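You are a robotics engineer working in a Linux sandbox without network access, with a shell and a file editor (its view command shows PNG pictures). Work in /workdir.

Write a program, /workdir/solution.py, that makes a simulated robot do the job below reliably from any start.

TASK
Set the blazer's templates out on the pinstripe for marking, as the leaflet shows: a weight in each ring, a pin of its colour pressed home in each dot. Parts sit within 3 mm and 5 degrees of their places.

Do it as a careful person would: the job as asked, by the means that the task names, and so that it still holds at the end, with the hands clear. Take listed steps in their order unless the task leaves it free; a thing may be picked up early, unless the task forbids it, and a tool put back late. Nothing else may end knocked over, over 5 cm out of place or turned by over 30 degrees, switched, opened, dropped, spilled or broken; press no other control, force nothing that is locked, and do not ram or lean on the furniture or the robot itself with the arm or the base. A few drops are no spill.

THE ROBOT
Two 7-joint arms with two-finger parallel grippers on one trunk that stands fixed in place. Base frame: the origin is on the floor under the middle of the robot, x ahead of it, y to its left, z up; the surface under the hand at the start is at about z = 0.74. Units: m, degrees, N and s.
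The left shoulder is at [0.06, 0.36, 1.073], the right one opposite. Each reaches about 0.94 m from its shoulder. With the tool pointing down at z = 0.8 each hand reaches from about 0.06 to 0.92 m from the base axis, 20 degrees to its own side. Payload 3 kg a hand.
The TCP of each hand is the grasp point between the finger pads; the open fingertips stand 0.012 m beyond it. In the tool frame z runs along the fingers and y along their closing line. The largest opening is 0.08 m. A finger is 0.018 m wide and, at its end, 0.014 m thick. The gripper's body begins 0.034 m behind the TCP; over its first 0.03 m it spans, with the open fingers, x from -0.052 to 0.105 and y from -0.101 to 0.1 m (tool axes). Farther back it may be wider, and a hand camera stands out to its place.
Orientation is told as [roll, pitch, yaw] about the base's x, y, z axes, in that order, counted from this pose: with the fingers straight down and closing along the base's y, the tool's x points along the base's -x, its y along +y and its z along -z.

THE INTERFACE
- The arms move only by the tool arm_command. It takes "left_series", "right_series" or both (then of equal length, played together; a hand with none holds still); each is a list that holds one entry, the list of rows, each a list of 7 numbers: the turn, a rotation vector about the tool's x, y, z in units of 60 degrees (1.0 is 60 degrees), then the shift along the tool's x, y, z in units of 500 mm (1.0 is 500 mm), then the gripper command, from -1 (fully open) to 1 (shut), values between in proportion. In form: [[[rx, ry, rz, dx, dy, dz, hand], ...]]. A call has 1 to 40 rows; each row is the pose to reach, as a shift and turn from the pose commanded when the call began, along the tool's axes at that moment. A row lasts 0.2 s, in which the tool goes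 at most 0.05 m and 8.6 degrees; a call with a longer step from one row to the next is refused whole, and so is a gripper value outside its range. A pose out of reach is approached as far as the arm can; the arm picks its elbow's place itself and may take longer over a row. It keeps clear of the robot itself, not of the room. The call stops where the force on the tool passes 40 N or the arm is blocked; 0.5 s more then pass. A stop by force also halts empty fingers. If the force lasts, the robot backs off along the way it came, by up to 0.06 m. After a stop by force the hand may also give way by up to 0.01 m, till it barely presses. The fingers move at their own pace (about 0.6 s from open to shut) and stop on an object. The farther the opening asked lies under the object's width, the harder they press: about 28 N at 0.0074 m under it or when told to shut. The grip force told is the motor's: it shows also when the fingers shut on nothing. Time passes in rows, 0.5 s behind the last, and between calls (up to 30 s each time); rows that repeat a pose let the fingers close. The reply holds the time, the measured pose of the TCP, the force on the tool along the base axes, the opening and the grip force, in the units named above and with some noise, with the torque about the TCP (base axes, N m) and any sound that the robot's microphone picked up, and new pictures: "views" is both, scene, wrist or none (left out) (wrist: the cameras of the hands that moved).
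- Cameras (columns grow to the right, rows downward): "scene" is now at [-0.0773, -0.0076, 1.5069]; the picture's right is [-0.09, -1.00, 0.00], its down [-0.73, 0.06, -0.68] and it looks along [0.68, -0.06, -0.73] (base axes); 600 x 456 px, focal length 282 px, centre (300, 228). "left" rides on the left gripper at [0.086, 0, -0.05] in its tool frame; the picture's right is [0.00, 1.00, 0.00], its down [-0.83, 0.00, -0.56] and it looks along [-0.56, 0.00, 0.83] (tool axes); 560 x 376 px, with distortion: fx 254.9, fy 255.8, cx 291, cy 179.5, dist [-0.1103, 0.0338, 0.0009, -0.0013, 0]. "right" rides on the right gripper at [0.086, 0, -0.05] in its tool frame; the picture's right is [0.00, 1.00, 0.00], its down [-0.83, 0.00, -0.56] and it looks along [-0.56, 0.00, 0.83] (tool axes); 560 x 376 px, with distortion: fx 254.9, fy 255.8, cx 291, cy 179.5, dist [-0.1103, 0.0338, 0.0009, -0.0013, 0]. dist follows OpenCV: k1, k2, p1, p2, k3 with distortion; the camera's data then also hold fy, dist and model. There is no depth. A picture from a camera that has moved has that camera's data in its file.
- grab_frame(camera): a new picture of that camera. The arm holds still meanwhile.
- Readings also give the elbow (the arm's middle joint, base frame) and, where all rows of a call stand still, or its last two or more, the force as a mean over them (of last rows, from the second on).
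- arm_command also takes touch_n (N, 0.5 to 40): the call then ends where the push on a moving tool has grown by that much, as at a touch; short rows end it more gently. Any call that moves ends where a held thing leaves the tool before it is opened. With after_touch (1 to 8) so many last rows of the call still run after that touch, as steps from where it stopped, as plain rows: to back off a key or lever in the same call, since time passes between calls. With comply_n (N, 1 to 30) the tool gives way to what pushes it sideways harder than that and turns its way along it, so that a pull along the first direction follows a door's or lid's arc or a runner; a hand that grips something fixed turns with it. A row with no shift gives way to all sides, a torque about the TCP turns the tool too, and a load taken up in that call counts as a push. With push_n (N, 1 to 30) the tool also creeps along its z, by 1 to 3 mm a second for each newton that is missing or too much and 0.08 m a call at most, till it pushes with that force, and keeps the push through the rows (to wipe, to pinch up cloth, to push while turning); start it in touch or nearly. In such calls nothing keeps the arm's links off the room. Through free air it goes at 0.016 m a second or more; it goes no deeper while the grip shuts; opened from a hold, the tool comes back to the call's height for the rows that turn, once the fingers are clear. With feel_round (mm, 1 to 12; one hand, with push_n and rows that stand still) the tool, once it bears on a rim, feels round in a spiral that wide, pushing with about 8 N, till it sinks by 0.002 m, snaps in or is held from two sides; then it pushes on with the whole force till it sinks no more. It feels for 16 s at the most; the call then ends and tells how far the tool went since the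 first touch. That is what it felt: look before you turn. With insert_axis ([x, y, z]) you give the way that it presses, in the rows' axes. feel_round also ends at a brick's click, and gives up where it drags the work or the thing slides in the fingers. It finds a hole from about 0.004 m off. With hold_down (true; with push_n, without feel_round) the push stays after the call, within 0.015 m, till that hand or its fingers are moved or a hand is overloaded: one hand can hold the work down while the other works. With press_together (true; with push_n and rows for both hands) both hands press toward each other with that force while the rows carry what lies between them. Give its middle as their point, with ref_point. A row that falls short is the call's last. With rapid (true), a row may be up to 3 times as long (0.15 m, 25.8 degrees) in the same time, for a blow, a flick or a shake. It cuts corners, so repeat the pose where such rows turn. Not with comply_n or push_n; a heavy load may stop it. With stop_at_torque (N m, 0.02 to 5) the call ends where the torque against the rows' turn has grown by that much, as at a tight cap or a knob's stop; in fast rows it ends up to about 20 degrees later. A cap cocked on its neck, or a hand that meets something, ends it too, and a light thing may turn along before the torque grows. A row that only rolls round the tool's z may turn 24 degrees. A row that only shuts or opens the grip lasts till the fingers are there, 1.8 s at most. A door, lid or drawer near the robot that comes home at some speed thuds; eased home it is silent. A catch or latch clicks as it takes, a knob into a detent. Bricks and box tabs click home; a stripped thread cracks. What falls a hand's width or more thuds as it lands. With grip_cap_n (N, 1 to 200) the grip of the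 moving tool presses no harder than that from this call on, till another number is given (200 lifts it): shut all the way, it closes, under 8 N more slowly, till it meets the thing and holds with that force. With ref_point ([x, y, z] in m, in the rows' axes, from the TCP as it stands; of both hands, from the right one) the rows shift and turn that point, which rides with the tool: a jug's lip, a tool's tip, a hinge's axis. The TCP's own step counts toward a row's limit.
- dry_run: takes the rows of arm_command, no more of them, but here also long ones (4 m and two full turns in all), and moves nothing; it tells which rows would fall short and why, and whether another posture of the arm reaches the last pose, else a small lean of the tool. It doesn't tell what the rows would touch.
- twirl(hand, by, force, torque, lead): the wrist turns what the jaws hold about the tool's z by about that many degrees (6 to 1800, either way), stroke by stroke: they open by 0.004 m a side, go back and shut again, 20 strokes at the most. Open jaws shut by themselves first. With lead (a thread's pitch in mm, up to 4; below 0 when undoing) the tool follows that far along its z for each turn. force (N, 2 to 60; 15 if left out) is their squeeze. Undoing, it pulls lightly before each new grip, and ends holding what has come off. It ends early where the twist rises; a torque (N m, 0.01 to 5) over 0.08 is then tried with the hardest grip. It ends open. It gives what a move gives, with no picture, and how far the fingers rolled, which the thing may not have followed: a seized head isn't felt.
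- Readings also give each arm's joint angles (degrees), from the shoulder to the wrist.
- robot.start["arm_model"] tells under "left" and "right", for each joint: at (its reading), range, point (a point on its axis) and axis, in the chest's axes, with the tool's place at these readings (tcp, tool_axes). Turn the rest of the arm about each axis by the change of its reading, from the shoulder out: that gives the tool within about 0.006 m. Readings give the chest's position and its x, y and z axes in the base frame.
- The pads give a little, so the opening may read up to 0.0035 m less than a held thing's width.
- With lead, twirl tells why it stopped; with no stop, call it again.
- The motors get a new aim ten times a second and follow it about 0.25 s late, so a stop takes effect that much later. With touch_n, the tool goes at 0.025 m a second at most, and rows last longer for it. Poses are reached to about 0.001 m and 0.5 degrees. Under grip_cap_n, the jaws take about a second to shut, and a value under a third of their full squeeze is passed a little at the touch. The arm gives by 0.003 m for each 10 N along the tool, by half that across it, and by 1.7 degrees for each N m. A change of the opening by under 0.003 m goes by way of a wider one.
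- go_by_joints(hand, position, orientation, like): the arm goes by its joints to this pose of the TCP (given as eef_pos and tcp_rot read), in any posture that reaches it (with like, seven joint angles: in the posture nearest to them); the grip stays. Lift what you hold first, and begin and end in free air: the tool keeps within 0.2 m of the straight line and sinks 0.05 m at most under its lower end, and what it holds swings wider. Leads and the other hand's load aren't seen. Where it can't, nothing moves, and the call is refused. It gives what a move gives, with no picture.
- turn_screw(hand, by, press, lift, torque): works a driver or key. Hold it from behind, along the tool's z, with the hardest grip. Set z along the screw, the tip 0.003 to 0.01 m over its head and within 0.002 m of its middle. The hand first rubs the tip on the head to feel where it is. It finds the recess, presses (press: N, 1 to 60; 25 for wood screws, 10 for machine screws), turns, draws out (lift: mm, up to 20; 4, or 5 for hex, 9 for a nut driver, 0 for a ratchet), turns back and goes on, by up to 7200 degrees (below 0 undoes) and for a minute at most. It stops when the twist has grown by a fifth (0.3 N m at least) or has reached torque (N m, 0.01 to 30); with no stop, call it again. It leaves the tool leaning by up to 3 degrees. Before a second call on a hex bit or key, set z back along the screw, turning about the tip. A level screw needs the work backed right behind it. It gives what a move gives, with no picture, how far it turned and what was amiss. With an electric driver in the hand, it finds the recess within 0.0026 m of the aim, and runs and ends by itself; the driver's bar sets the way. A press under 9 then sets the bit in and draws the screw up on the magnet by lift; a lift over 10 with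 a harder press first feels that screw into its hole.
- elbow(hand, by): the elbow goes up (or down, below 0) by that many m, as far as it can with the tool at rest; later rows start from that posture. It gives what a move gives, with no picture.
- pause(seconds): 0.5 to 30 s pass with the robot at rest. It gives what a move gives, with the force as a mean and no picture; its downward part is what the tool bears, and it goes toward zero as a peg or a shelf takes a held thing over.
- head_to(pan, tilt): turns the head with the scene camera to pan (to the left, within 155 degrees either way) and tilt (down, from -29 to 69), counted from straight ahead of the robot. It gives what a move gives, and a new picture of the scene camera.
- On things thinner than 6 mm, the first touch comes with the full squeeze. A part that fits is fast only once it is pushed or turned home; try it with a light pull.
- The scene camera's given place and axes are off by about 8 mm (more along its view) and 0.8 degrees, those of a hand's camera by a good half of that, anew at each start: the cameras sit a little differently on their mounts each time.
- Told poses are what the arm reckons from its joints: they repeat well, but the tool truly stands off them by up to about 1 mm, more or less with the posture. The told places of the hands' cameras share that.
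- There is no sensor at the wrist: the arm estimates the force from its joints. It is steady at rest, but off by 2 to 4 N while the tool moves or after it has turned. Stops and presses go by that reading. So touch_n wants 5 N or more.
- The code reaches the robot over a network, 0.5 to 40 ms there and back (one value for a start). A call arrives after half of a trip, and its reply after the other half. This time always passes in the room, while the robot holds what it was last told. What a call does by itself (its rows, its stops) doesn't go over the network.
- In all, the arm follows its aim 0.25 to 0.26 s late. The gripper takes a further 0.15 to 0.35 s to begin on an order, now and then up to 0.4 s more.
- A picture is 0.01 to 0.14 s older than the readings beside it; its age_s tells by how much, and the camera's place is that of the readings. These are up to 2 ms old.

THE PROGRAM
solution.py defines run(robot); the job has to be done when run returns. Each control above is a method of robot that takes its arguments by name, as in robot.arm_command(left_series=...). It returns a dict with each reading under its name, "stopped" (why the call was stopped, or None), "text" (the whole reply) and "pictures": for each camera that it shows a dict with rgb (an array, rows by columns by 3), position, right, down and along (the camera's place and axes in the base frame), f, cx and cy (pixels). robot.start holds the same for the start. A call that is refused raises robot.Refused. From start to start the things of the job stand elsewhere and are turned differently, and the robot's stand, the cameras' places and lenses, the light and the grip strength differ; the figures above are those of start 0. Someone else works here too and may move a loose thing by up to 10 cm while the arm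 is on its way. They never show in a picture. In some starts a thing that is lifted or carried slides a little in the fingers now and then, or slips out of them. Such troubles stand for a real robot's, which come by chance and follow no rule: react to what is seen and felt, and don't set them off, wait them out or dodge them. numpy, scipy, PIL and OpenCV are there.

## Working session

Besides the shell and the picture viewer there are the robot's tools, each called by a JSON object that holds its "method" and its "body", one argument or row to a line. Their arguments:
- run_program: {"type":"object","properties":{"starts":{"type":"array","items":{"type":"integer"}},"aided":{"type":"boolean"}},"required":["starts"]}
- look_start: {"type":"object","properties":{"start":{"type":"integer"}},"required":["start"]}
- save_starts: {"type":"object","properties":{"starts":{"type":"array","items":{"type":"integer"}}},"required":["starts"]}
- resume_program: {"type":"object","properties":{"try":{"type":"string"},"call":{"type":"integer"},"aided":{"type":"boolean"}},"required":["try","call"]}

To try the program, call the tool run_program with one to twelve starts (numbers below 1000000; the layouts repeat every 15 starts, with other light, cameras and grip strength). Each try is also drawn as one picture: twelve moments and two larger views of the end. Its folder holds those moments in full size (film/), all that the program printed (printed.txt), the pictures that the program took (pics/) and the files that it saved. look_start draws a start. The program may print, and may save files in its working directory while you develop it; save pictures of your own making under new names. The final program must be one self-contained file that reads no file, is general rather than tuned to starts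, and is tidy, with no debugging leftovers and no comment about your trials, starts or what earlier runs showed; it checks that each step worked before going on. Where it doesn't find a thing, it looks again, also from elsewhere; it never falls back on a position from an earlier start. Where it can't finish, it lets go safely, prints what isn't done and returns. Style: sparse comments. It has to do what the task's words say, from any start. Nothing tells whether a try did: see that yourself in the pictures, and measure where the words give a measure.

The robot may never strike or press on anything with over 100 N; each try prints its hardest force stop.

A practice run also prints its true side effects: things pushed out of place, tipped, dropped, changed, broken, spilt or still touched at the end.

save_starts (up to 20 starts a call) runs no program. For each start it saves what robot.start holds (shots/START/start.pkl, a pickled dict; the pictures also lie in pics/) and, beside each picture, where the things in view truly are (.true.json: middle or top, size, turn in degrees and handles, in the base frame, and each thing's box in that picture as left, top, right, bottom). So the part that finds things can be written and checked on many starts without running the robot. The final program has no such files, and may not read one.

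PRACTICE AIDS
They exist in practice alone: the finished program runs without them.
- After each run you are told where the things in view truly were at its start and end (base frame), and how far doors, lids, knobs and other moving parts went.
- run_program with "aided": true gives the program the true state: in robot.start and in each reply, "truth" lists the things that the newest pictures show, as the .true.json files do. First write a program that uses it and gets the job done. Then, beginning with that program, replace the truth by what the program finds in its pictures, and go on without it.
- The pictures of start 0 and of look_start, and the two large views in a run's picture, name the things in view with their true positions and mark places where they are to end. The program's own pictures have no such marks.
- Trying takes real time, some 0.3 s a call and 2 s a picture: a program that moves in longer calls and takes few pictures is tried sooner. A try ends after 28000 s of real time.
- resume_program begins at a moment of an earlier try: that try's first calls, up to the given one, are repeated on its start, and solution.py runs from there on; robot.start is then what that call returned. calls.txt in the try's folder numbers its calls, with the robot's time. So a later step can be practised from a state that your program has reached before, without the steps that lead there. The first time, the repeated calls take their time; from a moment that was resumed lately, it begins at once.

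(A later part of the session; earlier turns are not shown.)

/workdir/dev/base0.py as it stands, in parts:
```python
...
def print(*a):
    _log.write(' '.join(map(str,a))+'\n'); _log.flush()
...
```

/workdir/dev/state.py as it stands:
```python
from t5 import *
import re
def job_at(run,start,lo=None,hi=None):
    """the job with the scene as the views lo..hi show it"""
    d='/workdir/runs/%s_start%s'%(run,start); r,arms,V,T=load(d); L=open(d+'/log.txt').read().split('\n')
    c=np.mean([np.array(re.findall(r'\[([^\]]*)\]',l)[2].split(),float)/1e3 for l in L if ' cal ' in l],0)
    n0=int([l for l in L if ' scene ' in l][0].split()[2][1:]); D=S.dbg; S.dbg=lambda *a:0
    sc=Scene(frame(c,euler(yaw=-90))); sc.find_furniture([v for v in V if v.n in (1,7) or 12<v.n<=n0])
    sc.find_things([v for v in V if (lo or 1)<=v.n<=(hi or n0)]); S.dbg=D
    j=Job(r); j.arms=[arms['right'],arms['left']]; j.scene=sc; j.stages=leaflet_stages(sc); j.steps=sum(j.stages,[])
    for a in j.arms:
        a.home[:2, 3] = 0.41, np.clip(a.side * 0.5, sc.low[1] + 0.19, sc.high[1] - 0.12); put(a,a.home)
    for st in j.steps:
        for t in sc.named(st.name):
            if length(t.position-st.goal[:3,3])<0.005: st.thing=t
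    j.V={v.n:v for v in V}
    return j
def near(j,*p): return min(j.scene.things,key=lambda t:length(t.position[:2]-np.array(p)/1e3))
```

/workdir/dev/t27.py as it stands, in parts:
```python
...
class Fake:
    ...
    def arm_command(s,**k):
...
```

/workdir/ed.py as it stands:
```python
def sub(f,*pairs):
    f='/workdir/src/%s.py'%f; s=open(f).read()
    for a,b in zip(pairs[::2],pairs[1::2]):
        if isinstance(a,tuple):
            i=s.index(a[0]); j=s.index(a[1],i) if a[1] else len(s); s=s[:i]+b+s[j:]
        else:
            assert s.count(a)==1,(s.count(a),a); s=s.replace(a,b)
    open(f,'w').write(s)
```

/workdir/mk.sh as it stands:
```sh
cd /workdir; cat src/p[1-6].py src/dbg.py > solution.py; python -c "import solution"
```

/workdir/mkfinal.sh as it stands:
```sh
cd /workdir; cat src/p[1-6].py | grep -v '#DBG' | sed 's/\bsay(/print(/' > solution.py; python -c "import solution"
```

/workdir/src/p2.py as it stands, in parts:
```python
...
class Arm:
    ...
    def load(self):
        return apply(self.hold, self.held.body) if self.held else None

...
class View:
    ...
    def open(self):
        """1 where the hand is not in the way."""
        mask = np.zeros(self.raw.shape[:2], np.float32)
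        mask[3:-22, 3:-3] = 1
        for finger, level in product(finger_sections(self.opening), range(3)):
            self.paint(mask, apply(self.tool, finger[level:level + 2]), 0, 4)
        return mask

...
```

```bash
cat /tmp/a.txt /tmp/b.txt | grep -c OK; cat /tmp/a.txt /tmp/b.txt | grep -B1 -v OK | tail -9 | cut -c1-200; cd /workdir; rm -rf src_bak025; cp -r src src_bak025; sh mkfinal.sh; awk 'length>120' solution.py | wc -l; pgrep -fa 't27' | wc -l; free -m | head -2
```

```text
222
--
149 start 39 OK 960 59s drops 7 
     1x Setback: no hand can get at the weight. attempt>make_room 
--
152 start 84 OK 649 36s drops 1 
     1x Setback: the weight did not come up. attempt>pick [ 901. -246.  798.]
--
231 start 103 OK 866 54s drops 4 
     1x Setback: the red pin did not come up. attempt>pick [ 851. -344.  790.]
0
0
               total        used        free      shared  buff/cache   available
Mem:            3984         413        3360          13         469        3571
```

{"method": "run_program", "body": {
  "starts": [138,139,140,141,142,143,144,149]
}}

```text
start 138: the program ran to its end; ended at 1776 s after 986 calls; force stops 0; side effects: none; picture: runs/025_start138/film.png
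truly, at the start (base frame, m): collar template middle [0.636, 0.254, 0.75], turned -2.0 degrees; cloth weight middle [0.793, 0.231, 0.755], turned 111.0 degrees; flap template middle [0.665, 0.369, 0.75], turned 169.0 degrees; cloth weight middle [0.784, 0.115, 0.755], turned 31.0 degrees; cuff template middle [0.546, -0.453, 0.75], turned -175.0 degrees; cloth weight middle [0.82, 0.321, 0.755], turned 129.0 degrees; lapel template middle [0.618, -0.323, 0.75], turned 179.0 degrees; cloth weight middle [0.777, 0.001, 0.755], turned 16.0 degrees; red marking pin middle [0.734, 0.143, 0.746], turned -9.0 degrees; blue marking pin middle [0.765, 0.057, 0.746], turned -62.0 degrees; blue marking pin middle [0.825, -0.368, 0.746], turned -60.0 degrees; red marking pin middle [0.545, -0.056, 0.764], turned 154.0 degrees; red marking pin middle [0.647, -0.106, 0.764], turned -108.0 degrees; small button back middle [0.55, 0.49, 0.747], turned 164.0 degrees; large button back middle [0.625, 0.485, 0.747], turned 90.0 degrees; leaflet middle [0.924, -0.035, 0.873], turned -90.0 degrees
truly, at the end (base frame, m): collar template middle [0.662, 0.048, 0.768], turned -90.0 degrees; cloth weight middle [0.562, 0.114, 0.776], turned 51.0 degrees; flap template middle [0.663, -0.151, 0.768], turned -90.0 degrees; cloth weight middle [0.557, -0.183, 0.776], turned 31.0 degrees; cuff template middle [0.558, 0.075, 0.768], turned -90.0 degrees; cloth weight middle [0.66, -0.185, 0.776], turned 54.0 degrees; lapel template middle [0.559, -0.124, 0.768], turned -90.0 degrees; cloth weight middle [0.661, 0.002, 0.776], turned -29.0 degrees; red marking pin middle [0.544, -0.098, 0.765], turned -60.0 degrees; blue marking pin middle [0.562, 0.029, 0.765], turned -45.0 degrees;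 blue marking pin middle [0.652, -0.106, 0.765], turned 120.0 degrees; red marking pin middle [0.54, -0.059, 0.765], turned -45.0 degrees; red marking pin middle [0.666, 0.1, 0.765], turned 45.0 degrees; small button back middle [0.55, 0.49, 0.747], turned 164.0 degrees; large satin button shell middle [0.53, 0.575, 0.745], turned 90.0 degrees; small button back middle [0.525, 0.645, 0.747], turned -159.0 degrees
Setback: the right arm was stopped: stopped in row 7 (right hand): the held thing left the tool; the commanded pose is now the measured one.
Setback: the flap template did not come up.
Setback: the right arm was stopped: stopped in row 9 (right hand): the held thing left the tool; the commanded pose is now the measured one.
Setback: the right arm was stopped: stopped in row 2 (right hand): the held thing left the tool; the commanded pose is now the measured one.
Setback: the weight slipped out.
All templates, pins and weights are in place.

start 139: the program ran to its end; ended at 1391 s after 773 calls; force stops 0; side effects: none; picture: runs/025_start139/film.png
truly, at the start (base frame, m): collar template middle [0.719, 0.177, 0.75], turned -5.0 degrees; cloth weight middle [0.878, 0.15, 0.755], turned 143.0 degrees; flap template middle [0.644, 0.305, 0.75], turned -172.0 degrees; cloth weight middle [0.825, 0.285, 0.755], turned 40.0 degrees; cuff template middle [0.56, -0.578, 0.75], turned -143.0 degrees; cloth weight middle [0.77, 0.032, 0.755], turned 78.0 degrees; lapel template middle [0.618, -0.423, 0.75], turned 179.0 degrees; cloth weight middle [0.758, -0.123, 0.755], turned 32.0 degrees; red marking pin middle [0.723, 0.022, 0.762], turned 56.0 degrees; blue marking pin middle [0.773, -0.047, 0.746], turned -5.0 degrees;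 blue marking pin middle [0.864, -0.448, 0.746], turned 176.0 degrees; red marking pin middle [0.728, -0.325, 0.746], turned 174.0 degrees; red marking pin middle [0.889, -0.395, 0.746], turned 78.0 degrees; small satin button shell middle [0.527, 0.615, 0.745], turned 90.0 degrees; small button back middle [0.525, 0.545, 0.747], turned -159.0 degrees; large satin button shell middle [0.53, 0.475, 0.745], turned 90.0 degrees
truly, at the end (base frame, m): collar template middle [0.662, -0.052, 0.768], turned -90.0 degrees; cloth weight middle [0.558, -0.283, 0.776], turned 159.0 degrees; flap template middle [0.662, -0.252, 0.768], turned -90.0 degrees; cloth weight middle [0.562, 0.014, 0.776], turned 40.0 degrees; cuff template middle [0.559, -0.025, 0.768], turned -90.0 degrees; cloth weight middle [0.661, -0.098, 0.776], turned 48.0 degrees; lapel template middle [0.559, -0.225, 0.768], turned -90.0 degrees; cloth weight middle [0.659, -0.287, 0.776], turned -28.0 degrees; red marking pin middle [0.666, 0.0, 0.765], turned 55.0 degrees; blue marking pin middle [0.562, -0.071, 0.765], turned -165.0 degrees; blue marking pin middle [0.652, -0.206, 0.765], turned 15.0 degrees; red marking pin middle [0.54, -0.159, 0.765], turned 0.0 degrees; red marking pin middle [0.544, -0.198, 0.765], turned -59.0 degrees; large satin button shell middle [0.53, 0.475, 0.745], turned 90.0 degrees; small button back middle [0.525, 0.545, 0.747], turned -159.0 degrees; small satin button shell middle [0.527, 0.615, 0.745], turned 90.0 degrees
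Setback: the blue pin is no longer where it was.
All templates, pins and weights are in place.

start 140: the program ran to its end; ended at 1183 s after 659 calls; force stops 0; side effects: none; picture: runs/025_start140/film.png
truly, at the start (base frame, m): collar template middle [0.576, 0.234, 0.75], turned -4.0 degrees; cloth weight middle [0.73, 0.247, 0.755], turned 135.0 degrees; flap template middle [0.589, 0.39, 0.75], turned -21.0 degrees; cloth weight middle [0.78, 0.078, 0.755], turned -54.0 degrees; cuff template middle [0.555, -0.491, 0.75], turned 37.0 degrees; cloth weight middle [0.743, 0.332, 0.755], turned 5.0 degrees; lapel template middle [0.574, -0.341, 0.75], turned -180.0 degrees; cloth weight middle [0.854, 0.273, 0.755], turned 49.0 degrees; red marking pin middle [0.731, -0.323, 0.746], turned 60.0 degrees; blue marking pin middle [0.735, -0.392, 0.746], turned -96.0 degrees; blue marking pin middle [0.777, -0.463, 0.746], turned 162.0 degrees; red marking pin middle [0.795, -0.034, 0.746], turned 25.0 degrees; red marking pin middle [0.738, -0.202, 0.746], turned 58.0 degrees; leaflet middle [0.924, -0.035, 0.873], turned -90.0 degrees; large button back middle [0.625, 0.485, 0.747], turned 90.0 degrees; small button back middle [0.55, 0.49, 0.747], turned 164.0 degrees
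truly, at the end (base frame, m): collar template middle [0.662, 0.048, 0.768], turned -90.0 degrees; cloth weight middle [0.661, 0.002, 0.776], turned 90.0 degrees; flap template middle [0.663, -0.151, 0.768], turned -90.0 degrees; cloth weight middle [0.659, -0.186, 0.776], turned -114.0 degrees; cuff template middle [0.558, 0.075, 0.768], turned -90.0 degrees; cloth weight middle [0.558, -0.182, 0.776], turned -24.0 degrees; lapel template middle [0.559, -0.124, 0.768], turned -90.0 degrees; cloth weight middle [0.562, 0.114, 0.776], turned 19.0 degrees; red marking pin middle [0.544, -0.098, 0.765], turned -163.0 degrees; blue marking pin middle [0.652, -0.106, 0.765], turned 151.0 degrees; blue marking pin middle [0.562, 0.029, 0.765], turned 179.0 degrees; red marking pin middle [0.666, 0.1, 0.765], turned -15.0 degrees; red marking pin middle [0.54, -0.059, 0.765], turned 0.0 degrees; small button back middle [0.55, 0.49, 0.747], turned 164.0 degrees; large satin button shell middle [0.53, 0.575, 0.745], turned 90.0 degrees; small button back middle [0.525, 0.645, 0.747], turned -159.0 degrees
All templates, pins and weights are in place.

start 141: the program ran to its end; ended at 1265 s after 733 calls; force stops 0; side effects: none; picture: runs/025_start141/film.png
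truly, at the start (base frame, m): collar template middle [0.614, 0.25, 0.75], turned 2.0 degrees; cloth weight middle [0.769, 0.202, 0.755], turned -136.0 degrees; flap template middle [0.474, 0.381, 0.75], turned -168.0 degrees; cloth weight middle [0.732, 0.345, 0.755], turned -167.0 degrees; cuff template middle [0.577, -0.425, 0.75], turned -2.0 degrees; cloth weight middle [0.891, 0.248, 0.755], turned -35.0 degrees; lapel template middle [0.616, -0.313, 0.75], turned -176.0 degrees; cloth weight middle [0.78, -0.006, 0.755], turned -61.0 degrees; red marking pin middle [0.702, -0.063, 0.765], turned -117.0 degrees; blue marking pin middle [0.713, -0.435, 0.746], turned 58.0 degrees; blue marking pin middle [0.581, -0.537, 0.746], turned 44.0 degrees; red marking pin middle [0.747, 0.003, 0.746], turned 10.0 degrees; red marking pin middle [0.764, -0.396, 0.746], turned 10.0 degrees; large button back middle [0.625, 0.485, 0.747], turned 90.0 degrees; small button back middle [0.55, 0.49, 0.747], turned 164.0 degrees
truly, at the end (base frame, m): collar template middle [0.662, 0.049, 0.768], turned -90.0 degrees; cloth weight middle [0.558, -0.183, 0.776], turned -166.0 degrees; flap template middle [0.663, -0.151, 0.768], turned -90.0 degrees; cloth weight middle [0.561, 0.114, 0.776], turned -152.0 degrees; cuff template middle [0.557, 0.075, 0.768], turned -90.0 degrees; cloth weight middle [0.661, 0.002, 0.776], turned -79.0 degrees; lapel template middle [0.559, -0.125, 0.768], turned -90.0 degrees; cloth weight middle [0.659, -0.186, 0.776], turned -106.0 degrees; red marking pin middle [0.54, -0.059, 0.765], turned -73.0 degrees; blue marking pin middle [0.652, -0.106, 0.765], turned 164.0 degrees; blue marking pin middle [0.562, 0.029, 0.765], turned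 -138.0 degrees; red marking pin middle [0.666, 0.1, 0.765], turned -59.0 degrees; red marking pin middle [0.544, -0.098, 0.765], turned 178.0 degrees; large satin button shell middle [0.53, 0.575, 0.745], turned 90.0 degrees; large button back middle [0.625, 0.485, 0.747], turned 90.0 degrees; small satin button shell middle [0.527, 0.715, 0.745], turned 90.0 degrees
Setback: the flap template slipped out.
Setback: the blue pin is not where it was left.
Setback: the left arm was stopped: stopped in row 4 (left hand): the held thing left the tool; the commanded pose is now the measured one.
All templates, pins and weights are in place.

start 142: the program ran to its end; ended at 1022 s after 579 calls; force stops 0; side effects: none; picture: runs/025_start142/film.png
truly, at the start (base frame, m): collar template middle [0.611, 0.148, 0.75], turned 6.0 degrees; cloth weight middle [0.817, 0.133, 0.755], turned -150.0 degrees; flap template middle [0.71, 0.253, 0.75], turned -3.0 degrees; cloth weight middle [0.872, 0.225, 0.755], turned 49.0 degrees; cuff template middle [0.449, -0.542, 0.75], turned -84.0 degrees; cloth weight middle [0.772, 0.063, 0.755], turned 81.0 degrees; lapel template middle [0.623, -0.434, 0.75], turned -170.0 degrees; cloth weight middle [0.776, -0.131, 0.755], turned -108.0 degrees; red marking pin middle [0.722, -0.168, 0.762], turned 133.0 degrees; blue marking pin middle [0.497, -0.264, 0.761], turned 102.0 degrees; blue marking pin middle [0.591, -0.535, 0.746], turned 103.0 degrees; red marking pin middle [0.782, -0.447, 0.746], turned -63.0 degrees; red marking pin middle [0.826, -0.462, 0.746], turned 167.0 degrees; large button back middle [0.625, 0.385, 0.747], turned 90.0 degrees; small button back middle [0.55, 0.39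, 0.747], turned 164.0 degrees
truly, at the end (base frame, m): collar template middle [0.662, -0.051, 0.768], turned -90.0 degrees; cloth weight middle [0.558, -0.283, 0.776], turned -165.0 degrees; flap template middle [0.663, -0.251, 0.768], turned -90.0 degrees; cloth weight middle [0.563, 0.014, 0.776], turned -11.0 degrees; cuff template middle [0.559, -0.024, 0.768], turned -90.0 degrees; cloth weight middle [0.661, -0.098, 0.776], turned 35.0 degrees; lapel template middle [0.559, -0.224, 0.768], turned -90.0 degrees; cloth weight middle [0.659, -0.286, 0.776], turned -168.0 degrees; red marking pin middle [0.666, 0.0, 0.765], turned 132.0 degrees; blue marking pin middle [0.652, -0.206, 0.765], turned 74.0 degrees; blue marking pin middle [0.562, -0.071, 0.765], turned -180.0 degrees; red marking pin middle [0.54, -0.159, 0.765], turned 0.0 degrees; red marking pin middle [0.544, -0.198, 0.765], turned -165.0 degrees; large satin button shell middle [0.53, 0.475, 0.745], turned 90.0 degrees; small button back middle [0.525, 0.545, 0.747], turned -159.0 degrees; small satin button shell middle [0.527, 0.615, 0.745], turned 90.0 degrees
All templates, pins and weights are in place.

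start 143: the program ran to its end; ended at 678 s after 374 calls; force stops 0; side effects: none; picture: runs/025_start143/film.png
truly, at the start (base frame, m): collar template middle [0.546, 0.229, 0.752], turned -163.0 degrees; cloth weight middle [0.788, 0.255, 0.755], turned -119.0 degrees; flap template middle [0.663, 0.374, 0.75], turned 0.0 degrees; cloth weight middle [0.768, 0.16, 0.755], turned 67.0 degrees; cuff template middle [0.59, -0.474, 0.75], turned 143.0 degrees; cloth weight middle [0.782, 0.081, 0.755], turned -95.0 degrees; lapel template middle [0.619, -0.321, 0.75], turned 174.0 degrees; cloth weight middle [0.777, -0.019, 0.755], turned -154.0 degrees; red marking pin middle [0.731, -0.172, 0.746], turned 8.0 degrees; blue marking pin middle [0.693, -0.102, 0.765], turned 153.0 degrees; blue marking pin middle [0.756, -0.353, 0.746], turned 163.0 degrees; red marking pin middle [0.606, -0.102, 0.765], turned 27.0 degrees; red marking pin middle [0.874, -0.326, 0.746], turned -102.0 degrees; large button back middle [0.625, 0.485, 0.747], turned 90.0 degrees; small button back middle [0.55, 0.49, 0.747], turned 164.0 degrees
truly, at the end (base frame, m): collar template middle [0.663, 0.048, 0.768], turned -90.0 degrees; cloth weight middle [0.788, 0.255, 0.755], turned -119.0 degrees; flap template middle [0.663, -0.152, 0.768], turned -90.0 degrees; cloth weight middle [0.768, 0.16, 0.755], turned 67.0 degrees; cuff template middle [0.399, 0.198, 0.752], turned 159.0 degrees; cloth weight middle [0.782, 0.081, 0.755], turned -95.0 degrees; lapel template middle [0.559, -0.124, 0.768], turned -90.0 degrees; cloth weight middle [0.777, -0.019, 0.755], turned -154.0 degrees; blue marking pin middle [0.388, 0.007, 0.746], turned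 92.0 degrees; blue marking pin middle [0.756, -0.353, 0.746], turned 163.0 degrees; red marking pin middle [0.607, -0.102, 0.763], turned 27.0 degrees; red marking pin middle [0.874, -0.326, 0.746], turned -102.0 degrees; small button back middle [0.55, 0.49, 0.747], turned 164.0 degrees; large satin button shell middle [0.53, 0.575, 0.745], turned 90.0 degrees; small button back middle [0.525, 0.645, 0.747], turned -159.0 degrees; large button back middle [0.625, 0.485, 0.747], turned 90.0 degrees
Setback: the cuff template would not go down.
Setback: nothing was found for the cuff template.
Setback: nothing was found for the cuff template.
Setback: the cuff template is no longer where it was.
Setback: nothing was found for the cuff template.
Setback: nothing was found for the cuff template.
Setback: nothing was found for the cuff template.
Not done: cuff template, blue pin in the flap, blue pin in the cuff, red pin in the collar, red pin in the lapel, red pin in the lapel, weight on the flap, weight on the collar, weight on the lapel, weight on the cuff.

start 144: the program ran to its end; ended at 1119 s after 628 calls; force stops 0; side effects: none; picture: runs/025_start144/film.png
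truly, at the start (base frame, m): collar template middle [0.609, 0.249, 0.75], turned -2.0 degrees; cloth weight middle [0.782, 0.358, 0.755], turned -114.0 degrees; flap template middle [0.5, 0.387, 0.75], turned -169.0 degrees; cloth weight middle [0.776, 0.176, 0.755], turned 158.0 degrees; cuff template middle [0.488, -0.487, 0.75], turned -109.0 degrees; cloth weight middle [0.781, 0.096, 0.755], turned -162.0 degrees; lapel template middle [0.621, -0.336, 0.75], turned 177.0 degrees; cloth weight middle [0.902, -0.246, 0.755], turned -162.0 degrees; red marking pin middle [0.807, -0.328, 0.746], turned 98.0 degrees; blue marking pin middle [0.727, -0.463, 0.746], turned 14.0 degrees; blue marking pin middle [0.738, -0.231, 0.746], turned -145.0 degrees; red marking pin middle [0.78, 0.026, 0.746], turned -176.0 degrees; red marking pin middle [0.598, -0.409, 0.746], turned -102.0 degrees; leaflet middle [0.929, 0.013, 0.873], turned -89.0 degrees; large button back middle [0.625, 0.485, 0.747], turned 90.0 degrees; small button back middle [0.55, 0.49, 0.747], turned 164.0 degrees
truly, at the end (base frame, m): collar template middle [0.662, 0.048, 0.768], turned -90.0 degrees; cloth weight middle [0.562, 0.114, 0.776], turned -84.0 degrees; flap template middle [0.662, -0.152, 0.768], turned -90.0 degrees; cloth weight middle [0.558, -0.183, 0.776], turned 159.0 degrees; cuff template middle [0.558, 0.075, 0.768], turned -90.0 degrees; cloth weight middle [0.661, 0.002, 0.776], turned 153.0 degrees; lapel template middle [0.559, -0.124, 0.768], turned -90.0 degrees; cloth weight middle [0.659, -0.187, 0.776], turned -147.0 degrees; red marking pin middle [0.544, -0.098, 0.765], turned -166.0 degrees; blue marking pin middle [0.562, 0.029, 0.765], turned -179.0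 degrees; blue marking pin middle [0.652, -0.106, 0.765], turned 0.0 degrees; red marking pin middle [0.666, 0.1, 0.765], turned -15.0 degrees; red marking pin middle [0.54, -0.059, 0.765], turned -166.0 degrees; small button back middle [0.55, 0.49, 0.747], turned 164.0 degrees; large satin button shell middle [0.53, 0.575, 0.745], turned 90.0 degrees; small button back middle [0.525, 0.645, 0.747], turned -159.0 degrees
All templates, pins and weights are in place.

start 149: the program ran to its end; ended at 1424 s after 803 calls; force stops 0; side effects: none; picture: runs/025_start149/film.png
truly, at the start (base frame, m): collar template middle [0.614, 0.3, 0.75], turned 2.0 degrees; cloth weight middle [0.414, 0.388, 0.755], turned -88.0 degrees; flap template middle [0.705, 0.445, 0.75], turned -163.0 degrees; cloth weight middle [0.765, 0.223, 0.755], turned 94.0 degrees; cuff template middle [0.614, -0.429, 0.75], turned 178.0 degrees; cloth weight middle [0.847, 0.34, 0.755], turned -101.0 degrees; lapel template middle [0.44, -0.231, 0.75], turned -20.0 degrees; cloth weight middle [0.776, 0.077, 0.755], turned 102.0 degrees; red marking pin middle [0.739, -0.118, 0.746], turned -86.0 degrees; blue marking pin middle [0.775, -0.269, 0.746], turned -127.0 degrees; blue marking pin middle [0.473, -0.381, 0.746], turned -59.0 degrees; red marking pin middle [0.729, 0.038, 0.746], turned 160.0 degrees; red marking pin middle [0.744, -0.418, 0.746], turned 156.0 degrees; leaflet middle [0.919, 0.013, 0.873], turned -90.0 degrees
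truly, at the end (base frame, m): collar template middle [0.662, 0.099, 0.768], turned -90.0 degrees; cloth weight middle [0.558, -0.132, 0.776], turned -118.0 degrees; flap template middle [0.662, -0.101, 0.768], turned -90.0 degrees; cloth weight middle [0.562, 0.164, 0.776], turned 36.0 degrees; cuff template middle [0.557, 0.125, 0.768], turned -90.0 degrees; cloth weight middle [0.661, 0.052, 0.776], turned -86.0 degrees; lapel template middle [0.559, -0.074, 0.768], turned -90.0 degrees; cloth weight middle [0.659, -0.136, 0.776], turned 42.0 degrees; red marking pin middle [0.54, -0.009, 0.765], turned 90.0 degrees; blue marking pin middle [0.652, -0.056, 0.765], turned 0.0 degrees; blue marking pin middle [0.562, 0.079, 0.765], turned -106.0 degrees; red marking pin middle [0.666, 0.15, 0.765], turned 14.0 degrees; red marking pin middle [0.544, -0.048, 0.765], turned -154.0 degrees; small button back middle [0.55, 0.54, 0.747], turned 164.0 degrees; large satin button shell middle [0.53, 0.625, 0.745], turned 90.0 degrees; large button back middle [0.625, 0.535, 0.747], turned 90.0 degrees
Setback: the flap template is no longer where it was.
Setback: the right arm was stopped: stopped in row 9 (right hand): the held thing left the tool; the commanded pose is now the measured one.
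Setback: the weight slipped out.
All templates, pins and weights are in place.
```

```bash
cd /workdir; cat > dev/pp.py <<'E'
import cv2,numpy as np,json,glob,sys
d='/workdir/runs/%s/pics/'%sys.argv[1]
F=sorted(glob.glob(d+'*.json'),key=lambda f:int(f.split('/')[-1].split('_')[0]))
if '-' in sys.argv[2]:
    lo,hi=map(int,sys.argv[2].split('-'))
    for f in F:
        if lo<=int(f.split('/')[-1].split('_')[0])<=hi:
            j=json.load(open(f)); print(f.split('/')[-1][:5],*(np.array(j['position'])*1e3).round().astype(int),end='; ')
else:
    I=[cv2.imread(glob.glob(d+'%03d_*.png'%int(n))[0]) for n in sys.argv[2:]]
    for i,n in zip(I,sys.argv[2:]): cv2.putText(i,n,(5,20),0,0.6,(0,255,255),2)
    if len(I)%2: I.append(I[0]*0)
    cv2.imwrite('/workdir/m.png',np.vstack([np.hstack(I[i:i+2]) for i in range(0,len(I),2)]))
E
python dev/pp.py 025_start143 100-320
```

```text
108_l 662 -58 846; 116_l 671 -146 944; 119_l 662 -55 915; 125_l 504 154 856; 144_l 724 -14 846; 152_l 674 50 944; 154_l 753 5 916; 158_r 656 -155 947; 160_r 565 -156 916; 162_r 613 -66 916; 167_r 523 -312 854; 181_r 558 -221 847; 190_r 552 -142 946; 192_r 551 -233 918; 197_r 532 -406 855; 211_r 540 -12 852; 223_r 481 -120 1034; 225_r 788 -152 1034; 227_r 646 -352 1034; 230_r 458 -387 1035; 232_r 320 -163 1034; 235_l 494 36 1032; 237_l 810 95 1030; 239_l 646 317 1032; 242_l 457 320 1031; 244_l 304 145 1032; 251_r 460 -66 1035; 254_r 801 -193 1035; 256_r 653 -357 1035; 258_r 432 -437 1034; 260_r 298 -186 1035; 263_l 509 56 1032; 266_l 791 77 1031; 268_l 701 243 1032; 270_l 449 308 1032; 272_l 303 116 1032; 280_r 536 -122 1034; 282_r 739 -112 1035; 284_r 629 -398 1035; 286_r 416 -437 1035; 288_r 368 -195 1035; 291_l 559 17 1032; 294_l 812 123 1030; 296_l 668 229 1032; 298_l 501 298 1032; 300_l 371 111 1032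; 303_l 397 202 951; 305_l 307 202 923; 308_l 352 289 923; 315_r 450 -64 1035; 317_r 784 -187 1034; 319_r 591 -327 1035; 
```

```bash
cd /workdir; python dev/pp.py 025_start143 197 211 244 303 305 308; sed -n 196,222p runs/025_start143/calls.txt | awk '{printf "%s:%s ",$1,$2}'
```

```text
196:346.1 197:347.8 198:350.1 199:350.9 200:354.9 201:355.7 202:359.2 203:359.9 204:361.8 205:362.6 206:364.2 207:364.9 208:370.6 209:371.4 210:372.1 211:372.8 212:375.0 213:377.9 214:379.3 215:383.5 216:384.2 217:387.8 218:388.6 219:390.6 220:391.4 221:393.2 222:393.9 
```

View /workdir/m.png

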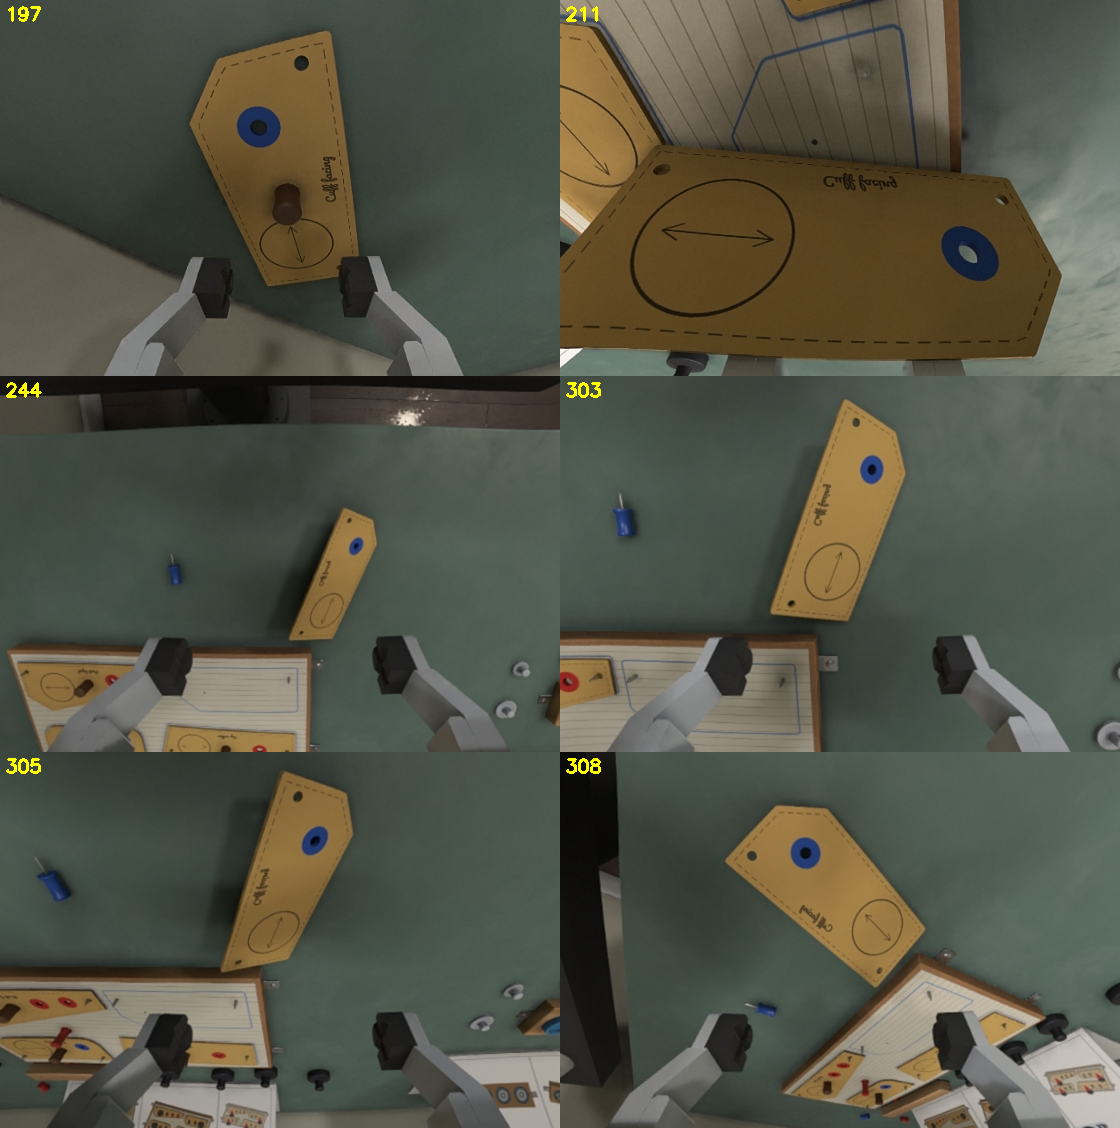

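```bash
cd /workdir; python - <<'E'
import glob,re,numpy as np
n={}
for f in sorted(glob.glob('runs/0[12]*_start*/log.txt')):
    for l in open(f):
        if ' in hand ' in l:
            w=l.split(); k='pin' if w[5] in('red','blue') else 'weight' if w[5]=='weight' else 'sheet'; n[k]=n.get(k,0)+1
            try: A=[np.array(a.split(),float) for a in re.findall(r'\[([^\]]*)\]',l)[:3]]
            except: continue
            if int(f[5:8])>=17 and (abs(A[1]-A[0]).max()>2.5 or float(w[7])<0.5 or (k=='sheet' and abs(A[2]).max()>3)): print(f[5:-8],' '.join(w[5:])[:150])
print(n)
E
cat > solution.py <<'E'
def run(robot):
    r = robot.start
    print(r['text'][:900]); print([t for t in r.get('truth', []) if 'cuff' in t['name'] or 'red' in t['name']])
    r = robot.arm_command(right_series=[[[0,0,0,0,0,0,1]]], views='both')
    print([(t['name'], t['centre'], t['yaw'], t['tilt']) for t in r.get('truth', []) if 'cuff' in t['name'] or 'red' in t['name']])
E
```

```text
017_start30 flap share 0.97 [ 0.11 0. 18.18] [-0.33 -0.14 14.71] turn [ 0.02 0.07 -2.42] @[ 662 -151 791] t0 ERR [-0.3 0.4 -0.7] y-0 t0
017_start33 cuff share 0.96 [ 0.16 0. 17.98] [-0.12 0.05 15.45] turn [-0.37 1.15 -1.42] @[558 75 791] t1 ERR [-0.1 -0.1 0.2] y-1 t1
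017_start36 lapel share 0.98 [ 0.34 0.14 18.59] [ 0.81 0.1 26.24] turn [ 0.09 0.13 -0.18] @[ 559 -125 779] t0 ERR [-0.6 -0.2 0.1] y0 t0
017_start36 cuff share 1.00 [ 0.05 0. 18.44] [-0.37 0.16 15.59] turn [-0.09 -0.08 2.46] @[558 74 791] t0 ERR [ 0.3 0.3 -0.4] y0 t0
018_start32 collar share 0.92 [ 0.5 0. 18.4] [ 1.84 0.74 23.37] turn [-2.64 3.41 -3.79] @[713 -53 783] t4 ERR [ 0.1 -1.6 -0.2] y-0 t4
018_start39 collar share 0.84 [ 0.17 0. 18.66] [ 1.39 -0.46 16.84] turn [ 1.59 -4.26 -0.48] @[664 49 791] t5 ERR [ 0.6 -0.1 0.9] y0 t5
018_start55 weight share 0.65 [ 0.26 0. 35.02] [-3.86 0.21 34.95] turn [-0.02 -0.09 0. ] @[562 168 794] t0 ERR [ 0.2 5.1 -6. ] t16
019_start59 weight share 0.00 [-0.73 0. 28.71] [-1.45 -2.52 28.68] turn [-0.01 0.03 0. ] @[ 559 -131 798] t0 ERR [-7.1 -0.9 15.6] t94
019_start59 weight share 0.00 [-0.73 0. 28.71] [-2.09 -2.84 28.66] turn [-0.01 0.04 0. ] @[ 559 -129 797] t0 ERR [-8.1 -0.1 15.4] t94
019_start59 weight share 0.00 [-0.73 0. 28.71] [-1.95 -2.99 28.66] turn [-0.01 0.04 0. ] @[ 559 -130 798] t0 ERR [-8.1 0.3 15.6] t93
019_start59 weight share 0.00 [-0.73 0. 28.71] [-1.9 -1.85 28.68] turn [-0. 0.02 0. ] @[ 559 -130 797] t0 ERR [-8.5 -1.1 15.3] t93
019_start59 weight share 0.00 [-0.73 0. 28.71] [-1.24 -2.81 28.68] turn [-0.01 0.03 0. ] @[ 559 -130 797] t0 ERR [-7. -0.4 15.2] t93
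019_start59 weight share 0.00 [-0.73 0. 28.71] [-1.2 -3. 28.68] turn [-0.01 0.03 0. ] @[ 559 -130 797] t0 ERR [-6.7 -0.3 15.2] t93
019_start60 red share 0.44 [ 0.09 0. 21.39] [-1.27 0.18 19.66] turn [ 0.01 0.04 -0. ] @[541 -60 787] t0 ERR [ 0.9 -0.9 -12.7] t170
019_start60 red share 0.33 [ 0.2 0. 20.85] [-1.01 -0.12 19.31] turn [-0. 0.09 -0. ] @[545 -97 787] t0 ERR [ 1. 0.3 -12.8] t175
019_start68 cuff share 0.95 [ 0.09 0. 18.07] [ 0.04 -0.1 15.47] turn [-0.03 -0.19 1.84] @[558 75 791] t0 ERR [-0.1 0.3 0.1] y-0 t0
021_start107 red share 0.44 [-0.52 0. 21.14] [-1.05 -0.28 20.55] turn [-0.01 -0.01 -0. ] @[ 590 -158 787] t0
022_start119 collar share 0.99 [ 0.03 0. 18.7 ] [-0.56 -0.43 21.71] turn [ 1.32 -1.73 -0.33] @[662 98 786] t2
022_start121 cuff share 0.87 [ 0.28 0. 19.14] [ 0.19 0.04 19.4 ] turn [0.01 0.81 3.25] @[558 125 788] t1
022_start124 cuff share 0.83 [ 0.19 0. 17.9 ] [-0.09 -0.12 14.73] turn [-0.05 0.14 -0.89] @[558 -25 792] t0
023_start113 flap share 0.91 [-0.03 0. 18.21] [ 0.07 0.02 19.4 ] turn [ 0.14 1.17 -3.32] @[ 663 -152 787] t1 ERR [-0.2 -0.5 -0.4] y0 t1
023_start72 cuff share 0.57 [ 0.02 0. 18.66] [-1.62 -0.3 19.77] turn [-0.55 -6.26 3.2 ] @[558 125 787] t6 ERR [-0.5 1. -0.1] y-0 t10
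023_start72 cuff share 0.99 [-1.62 -0.3 19.77] [-2.53 0.2 19.67] turn [ 0.47 -3.46 0. ] @[558 125 789] t4 ERR [-0.1 0. 0.6] y0 t4
023_start76 weight share 0.88 [ 0.07 0. 27.11] [-0.09 0.02 31.7 ] turn [ 0.07 -0.02 0. ] @[662 51 790] t0 ERR [-0.2 -0. -0.6] t0
023_start78 weight share 0.95 [ 4.12 0. 28.18] [ 4.68 0.02 32.32] turn [ 0.06 0.09 -0.01] @[ 659 -187 792] t0 ERR [ 0.4 -0.7 0.1] t0
023_start78 weight share 0.93 [ 0.14 0. 28.82] [ 0.1 -0.09 25.56] turn [-0.04 0.06 -0. ] @[661 2 799] t0 ERR [-0. -0.5 0.4] t2
023_start80 cuff share 0.91 [ 0.07 0. 17.61] [ 0.11 0.14 14.72] turn [ 0.01 0.38 -0.6 ] @[558 75 792] t1 ERR [-0.3 0.1 0.6] y-0 t1
{'sheet': 324, 'pin': 359, 'weight': 252}
```

{"method": "resume_program", "body": {
  "try": "025_start143",
  "call": 207,
  "aided": true
}}

```text
start 143: the program ran to its end; ended at 366 s after 1 calls; force stops 0; side effects: none; picture: runs/026_start143/film.png
truly, at the start (base frame, m): collar template middle [0.546, 0.229, 0.752], turned -163.0 degrees; cloth weight middle [0.788, 0.255, 0.755], turned -119.0 degrees; flap template middle [0.663, 0.374, 0.75], turned 0.0 degrees; cloth weight middle [0.768, 0.16, 0.755], turned 67.0 degrees; cuff template middle [0.59, -0.474, 0.75], turned 143.0 degrees; cloth weight middle [0.782, 0.081, 0.755], turned -95.0 degrees; lapel template middle [0.619, -0.321, 0.75], turned 174.0 degrees; cloth weight middle [0.777, -0.019, 0.755], turned -154.0 degrees; red marking pin middle [0.731, -0.172, 0.746], turned 8.0 degrees; blue marking pin middle [0.693, -0.102, 0.765], turned 153.0 degrees; blue marking pin middle [0.756, -0.353, 0.746], turned 163.0 degrees; red marking pin middle [0.606, -0.102, 0.765], turned 27.0 degrees; red marking pin middle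 [0.874, -0.326, 0.746], turned -102.0 degrees; large button back middle [0.625, 0.485, 0.747], turned 90.0 degrees; small button back middle [0.55, 0.49, 0.747], turned 164.0 degrees
truly, at the end (base frame, m): collar template middle [0.663, 0.048, 0.768], turned -90.0 degrees; cloth weight middle [0.788, 0.255, 0.755], turned -119.0 degrees; flap template middle [0.663, -0.152, 0.768], turned -90.0 degrees; cloth weight middle [0.768, 0.16, 0.755], turned 67.0 degrees; cuff template middle [0.399, 0.198, 0.752], turned 159.0 degrees; cloth weight middle [0.782, 0.081, 0.755], turned -95.0 degrees; lapel template middle [0.559, -0.124, 0.768], turned -90.0 degrees; cloth weight middle [0.777, -0.019, 0.755], turned -154.0 degrees; red marking pin middle [0.731, -0.172, 0.746], turned 8.0 degrees; blue marking pin middle [0.388, 0.007, 0.746], turned 92.0 degrees; red marking pin middle [0.607, -0.102, 0.763], turned 27.0 degrees; small button back middle [0.55, 0.49, 0.747], turned 164.0 degrees
time: 364.9
left_eef_pos: [0.3673, 0.1453, 0.9551]
left_tcp_rot: [0.0, 20.0, 0.0]
left_contact_force: [1.5, 0.7, -0.4]
left_mean force: [1.77, 0.88, -0.52]
left_ft_torque: [0.22, -0.39, 0.38]
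left_opening: 0.0801
left_gripper_force: 0.2
left_joint angles: [27.4, -9.9, 3.3, 146.2, 12.0, 61.6, 23.2]
left_elbow: [0.0821, 0.3429, 1.3979]
right_eef_pos: [0.4103, -0.398, 1.0002]
right_tcp_rot: [0.2, 0.0, 0.1]
right_contact_force: [-3.6, -1.2, -4.6]
right_mean force: [-3.44, -1.14, -4.59]
right_ft_torque: [-0.08, -0.72, 0.17]
right_opening: 0.0801
right_gripper_force: 0.0
right_joint angles: [-6.1, -29.6, -0.2, 159.2, 0.1, 50.4, -6.4]
right_elbow: [-0.0239, -0.351, 1.3889]
left joints allow a turn about the tool's z of: [230.0, -90.0]
chest position: [-0.0, 0.0, 1.0731]
chest axes: [[1.0, 0.0, 0.0], [0.0, 1.0, 0.0], [0.0, 0.0, 1.0]]
head pan, tilt: [-8.2, 48.0]
[{'name': 'cuff template', 'centre': [0.399, 0.198, 0.752], 'size': [0.16, 0.072, 0.021], 'yaw': 159.0, 'tilt': 149, 'foot_top_z': [0.725, 0.78]}, {'name': 'red marking pin', 'centre': [0.731, -0.172, 0.746], 'size': [0.012, 0.012, 0.038], 'yaw': 8.0, 'tilt': 90, 'foot_top_z': [0.74, 0.752]}, {'name': 'red marking pin', 'centre': [0.607, -0.102, 0.763], 'size': [0.012, 0.012, 0.038], 'yaw': 27.0, 'tilt': 1, 'foot_top_z': [0.744, 0.782]}, {'name': 'red marking pin', 'centre': [0.874, -0.326, 0.746], 'size': [0.012, 0.012, 0.038], 'yaw': -102.0, 'tilt': 90, 'foot_top_z': [0.74, 0.752]}]
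[('cuff template', [0.399, 0.198, 0.752], 159.0, 149), ('red marking pin', [0.731, -0.172, 0.746], 8.0, 90), ('red marking pin', [0.607, -0.102, 0.763], 27.0, 1)]
```

```bash
cd /workdir; sed -n 150,190p runs/025_start143/calls.txt | awk '{printf "%s:%s%s ",$1,$2,($4=="arm_command"?"":"J")}'; python dev/pp.py 025_start143 167 181 190 192
```

```text
150:270.6 151:271.6 152:272.9 153:275.4 154:276.6 155:278.5 156:280.6 157:282.0J 158:282.8 159:284.3J 160:285.0 161:287.5J 162:290.1J 163:291.4 164:292.1 165:293.6 166:295.9 167:298.3 168:299.4 169:302.3 170:303.0 171:304.0 172:306.9 173:308.1J 174:311.0 175:312.1J 176:312.8 177:313.5 178:314.5 179:315.2 180:318.0 181:319.5 182:322.2 183:322.9 184:324.4 185:325.5 186:327.6 187:330.1J 188:332.1 189:336.1J 190:336.8 
```

```bash
cd /workdir; cat > solution.py <<'E'
def run(robot):
    r = robot.start
    print(r['right_eef_pos'], r['right_tcp_rot'], r['right_opening'], r['right_joint angles'], [l for l in r['text'].split('\n') if not l.startswith(('left','right','chest','head'))])
    r = robot.arm_command(right_series=[[[0,0,0,0,0,0,1]]], views='both')
    print([(t['name'], t['centre'], t['yaw'], t['tilt']) for t in r.get('truth', []) if 'cuff' in t['name'] or 'red' in t['name']])
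E
```

```text
(no output)
```

{"method": "resume_program", "body": {
  "try": "025_start143",
  "call": 173,
  "aided": true
}}

```text
start 143: the program ran to its end; ended at 309 s after 1 calls; force stops 0; side effects: mk cuff is still touched; picture: runs/027_start143/film.png
truly, at the start (base frame, m): collar template middle [0.546, 0.229, 0.752], turned -163.0 degrees; cloth weight middle [0.788, 0.255, 0.755], turned -119.0 degrees; flap template middle [0.663, 0.374, 0.75], turned 0.0 degrees; cloth weight middle [0.768, 0.16, 0.755], turned 67.0 degrees; cuff template middle [0.59, -0.474, 0.75], turned 143.0 degrees; cloth weight middle [0.782, 0.081, 0.755], turned -95.0 degrees; lapel template middle [0.619, -0.321, 0.75], turned 174.0 degrees; cloth weight middle [0.777, -0.019, 0.755], turned -154.0 degrees; red marking pin middle [0.731, -0.172, 0.746], turned 8.0 degrees; blue marking pin middle [0.693, -0.102, 0.765], turned 153.0 degrees; blue marking pin middle [0.756, -0.353, 0.746], turned 163.0 degrees; red marking pin middle [0.606, -0.102, 0.765], turned 27.0 degrees; red marking pin middle [0.874, -0.326, 0.746], turned -102.0 degrees; large button back middle [0.625, 0.485, 0.747], turned 90.0 degrees; small button back middle [0.55, 0.49, 0.747], turned 164.0 degrees
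truly, at the end (base frame, m): collar template middle [0.663, 0.048, 0.768], turned -90.0 degrees; cloth weight middle [0.788, 0.255, 0.755], turned -119.0 degrees; flap template middle [0.662, -0.152, 0.768], turned -90.0 degrees; cloth weight middle [0.768, 0.16, 0.755], turned 67.0 degrees; cuff template middle [0.574, -0.199, 0.798], turned -156.0 degrees; cloth weight middle [0.782, 0.081, 0.755], turned -95.0 degrees; lapel template middle [0.559, -0.124, 0.768], turned -90.0 degrees; cloth weight middle [0.777, -0.019, 0.755], turned -154.0 degrees; red marking pin middle [0.731, -0.172, 0.746], turned 8.0 degrees; blue marking pin middle [0.388, 0.007, 0.746], turned 92.0 degrees; blue marking pin middle [0.756, -0.353, 0.746], turned 163.0 degrees; red marking pin middle [0.606, -0.102, 0.765], turned 27.0 degrees; red marking pin middle [0.874, -0.326, 0.746], turned -102.0 degrees; small button back middle [0.55, 0.49, 0.747], turned 164.0 degrees; large satin button shell middle [0.53, 0.575, 0.745], turned 90.0 degrees; small button back middle [0.525, 0.645, 0.747], turned -159.0 degrees
[0.5721, -0.2003, 0.8158] [-0.1, 0.1, 13.6] 0.0143 [17.0, 23.7, 0.3, 129.6, -0.5, 26.8, 4.1] ['time: 308.1']
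[('cuff template', [0.574, -0.199, 0.798], -156.0, 16), ('red marking pin', [0.731, -0.172, 0.746], 8.0, 90), ('red marking pin', [0.606, -0.102, 0.765], 27.0, 0), ('red marking pin', [0.874, -0.326, 0.746], -102.0, 90)]
```

```bash
cd /workdir && cat > e.py <<'E'
from ed import sub
sub('p5', "((0.038, 0.058, 0.075, 0.11, 0.19), 0.02)\n", """((0.038, 0.063, 0.082, 0.11, 0.19), 0.02)
        if load is not None and np.ptp(load, axis=0).max() > 0.1:
            heights = heights[2:]  # a long load droops far if it slides in the fingers
""")
E
python e.py && sh mk.sh && cd dev && export OMP_NUM_THREADS=1 OPENBLAS_NUM_THREADS=1; (python t27.py 400 409 > /tmp/a.txt 2>&1 & python t27.py 409 418 > /tmp/b.txt 2>&1; wait); cat /tmp/a.txt /tmp/b.txt | grep -c OK; cat /tmp/a.txt /tmp/b.txt | grep -B1 -v OK | cut -c1-200; cd ..; sh mkfinal.sh
```

```text
Still running in the background as job /tmp/bash_jobs.1000/b62d6a64f491 (pid 9323).
```

```bash
cat /tmp/bash_jobs.1000/b62d6a64f491/stdout | tail -30; cat /tmp/bash_jobs.1000/b62d6a64f491/rc; ps aux | grep -c t27; cd /workdir; ls; wc -l solution.py
```

```text
2
dev
e.py
ed.py
lst.py
m.png
m1.png
m2.png
mk.sh
mkfinal.sh
mon.py
pics
runs
shots
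solution.py
src
src_bak018
src_bak023
src_bak025
start0
2279 solution.pycat: /tmp/bash_jobs.1000/b62d6a64f491/rc: No such file or directory
```

```bash
ps aux | grep -v grep | grep -E "python|t27" | head; ls -la /tmp/bash_jobs.1000/b62d6a64f491/; cat /tmp/bash_jobs.1000/b62d6a64f491/pid; cat /tmp/bash_jobs.1000/b62d6a64f491/stderr | tail; cd /workdir; cat mkfinal.sh; nproc; free -g
```

```text
total 16
drwx------ 2 agent agent 4096 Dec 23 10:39 .
drwx------ 6 agent agent 4096 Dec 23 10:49 ..
-rw-r--r-- 1 agent agent    5 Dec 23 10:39 pid
-rw-r--r-- 1 agent agent    0 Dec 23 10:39 stderr
-rw-r--r-- 1 agent agent    0 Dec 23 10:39 stdout
-rw-r--r-- 1 agent agent  312 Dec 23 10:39 waiter
9323
cd /workdir; cat src/p[1-6].py | grep -v '#DBG' | sed 's/\bsay(/print(/' > solution.py; python -c "import solution"
2
               total        used        free      shared  buff/cache   available
Mem:               3           0           3           0           0           3
Swap:              0           0           0
```

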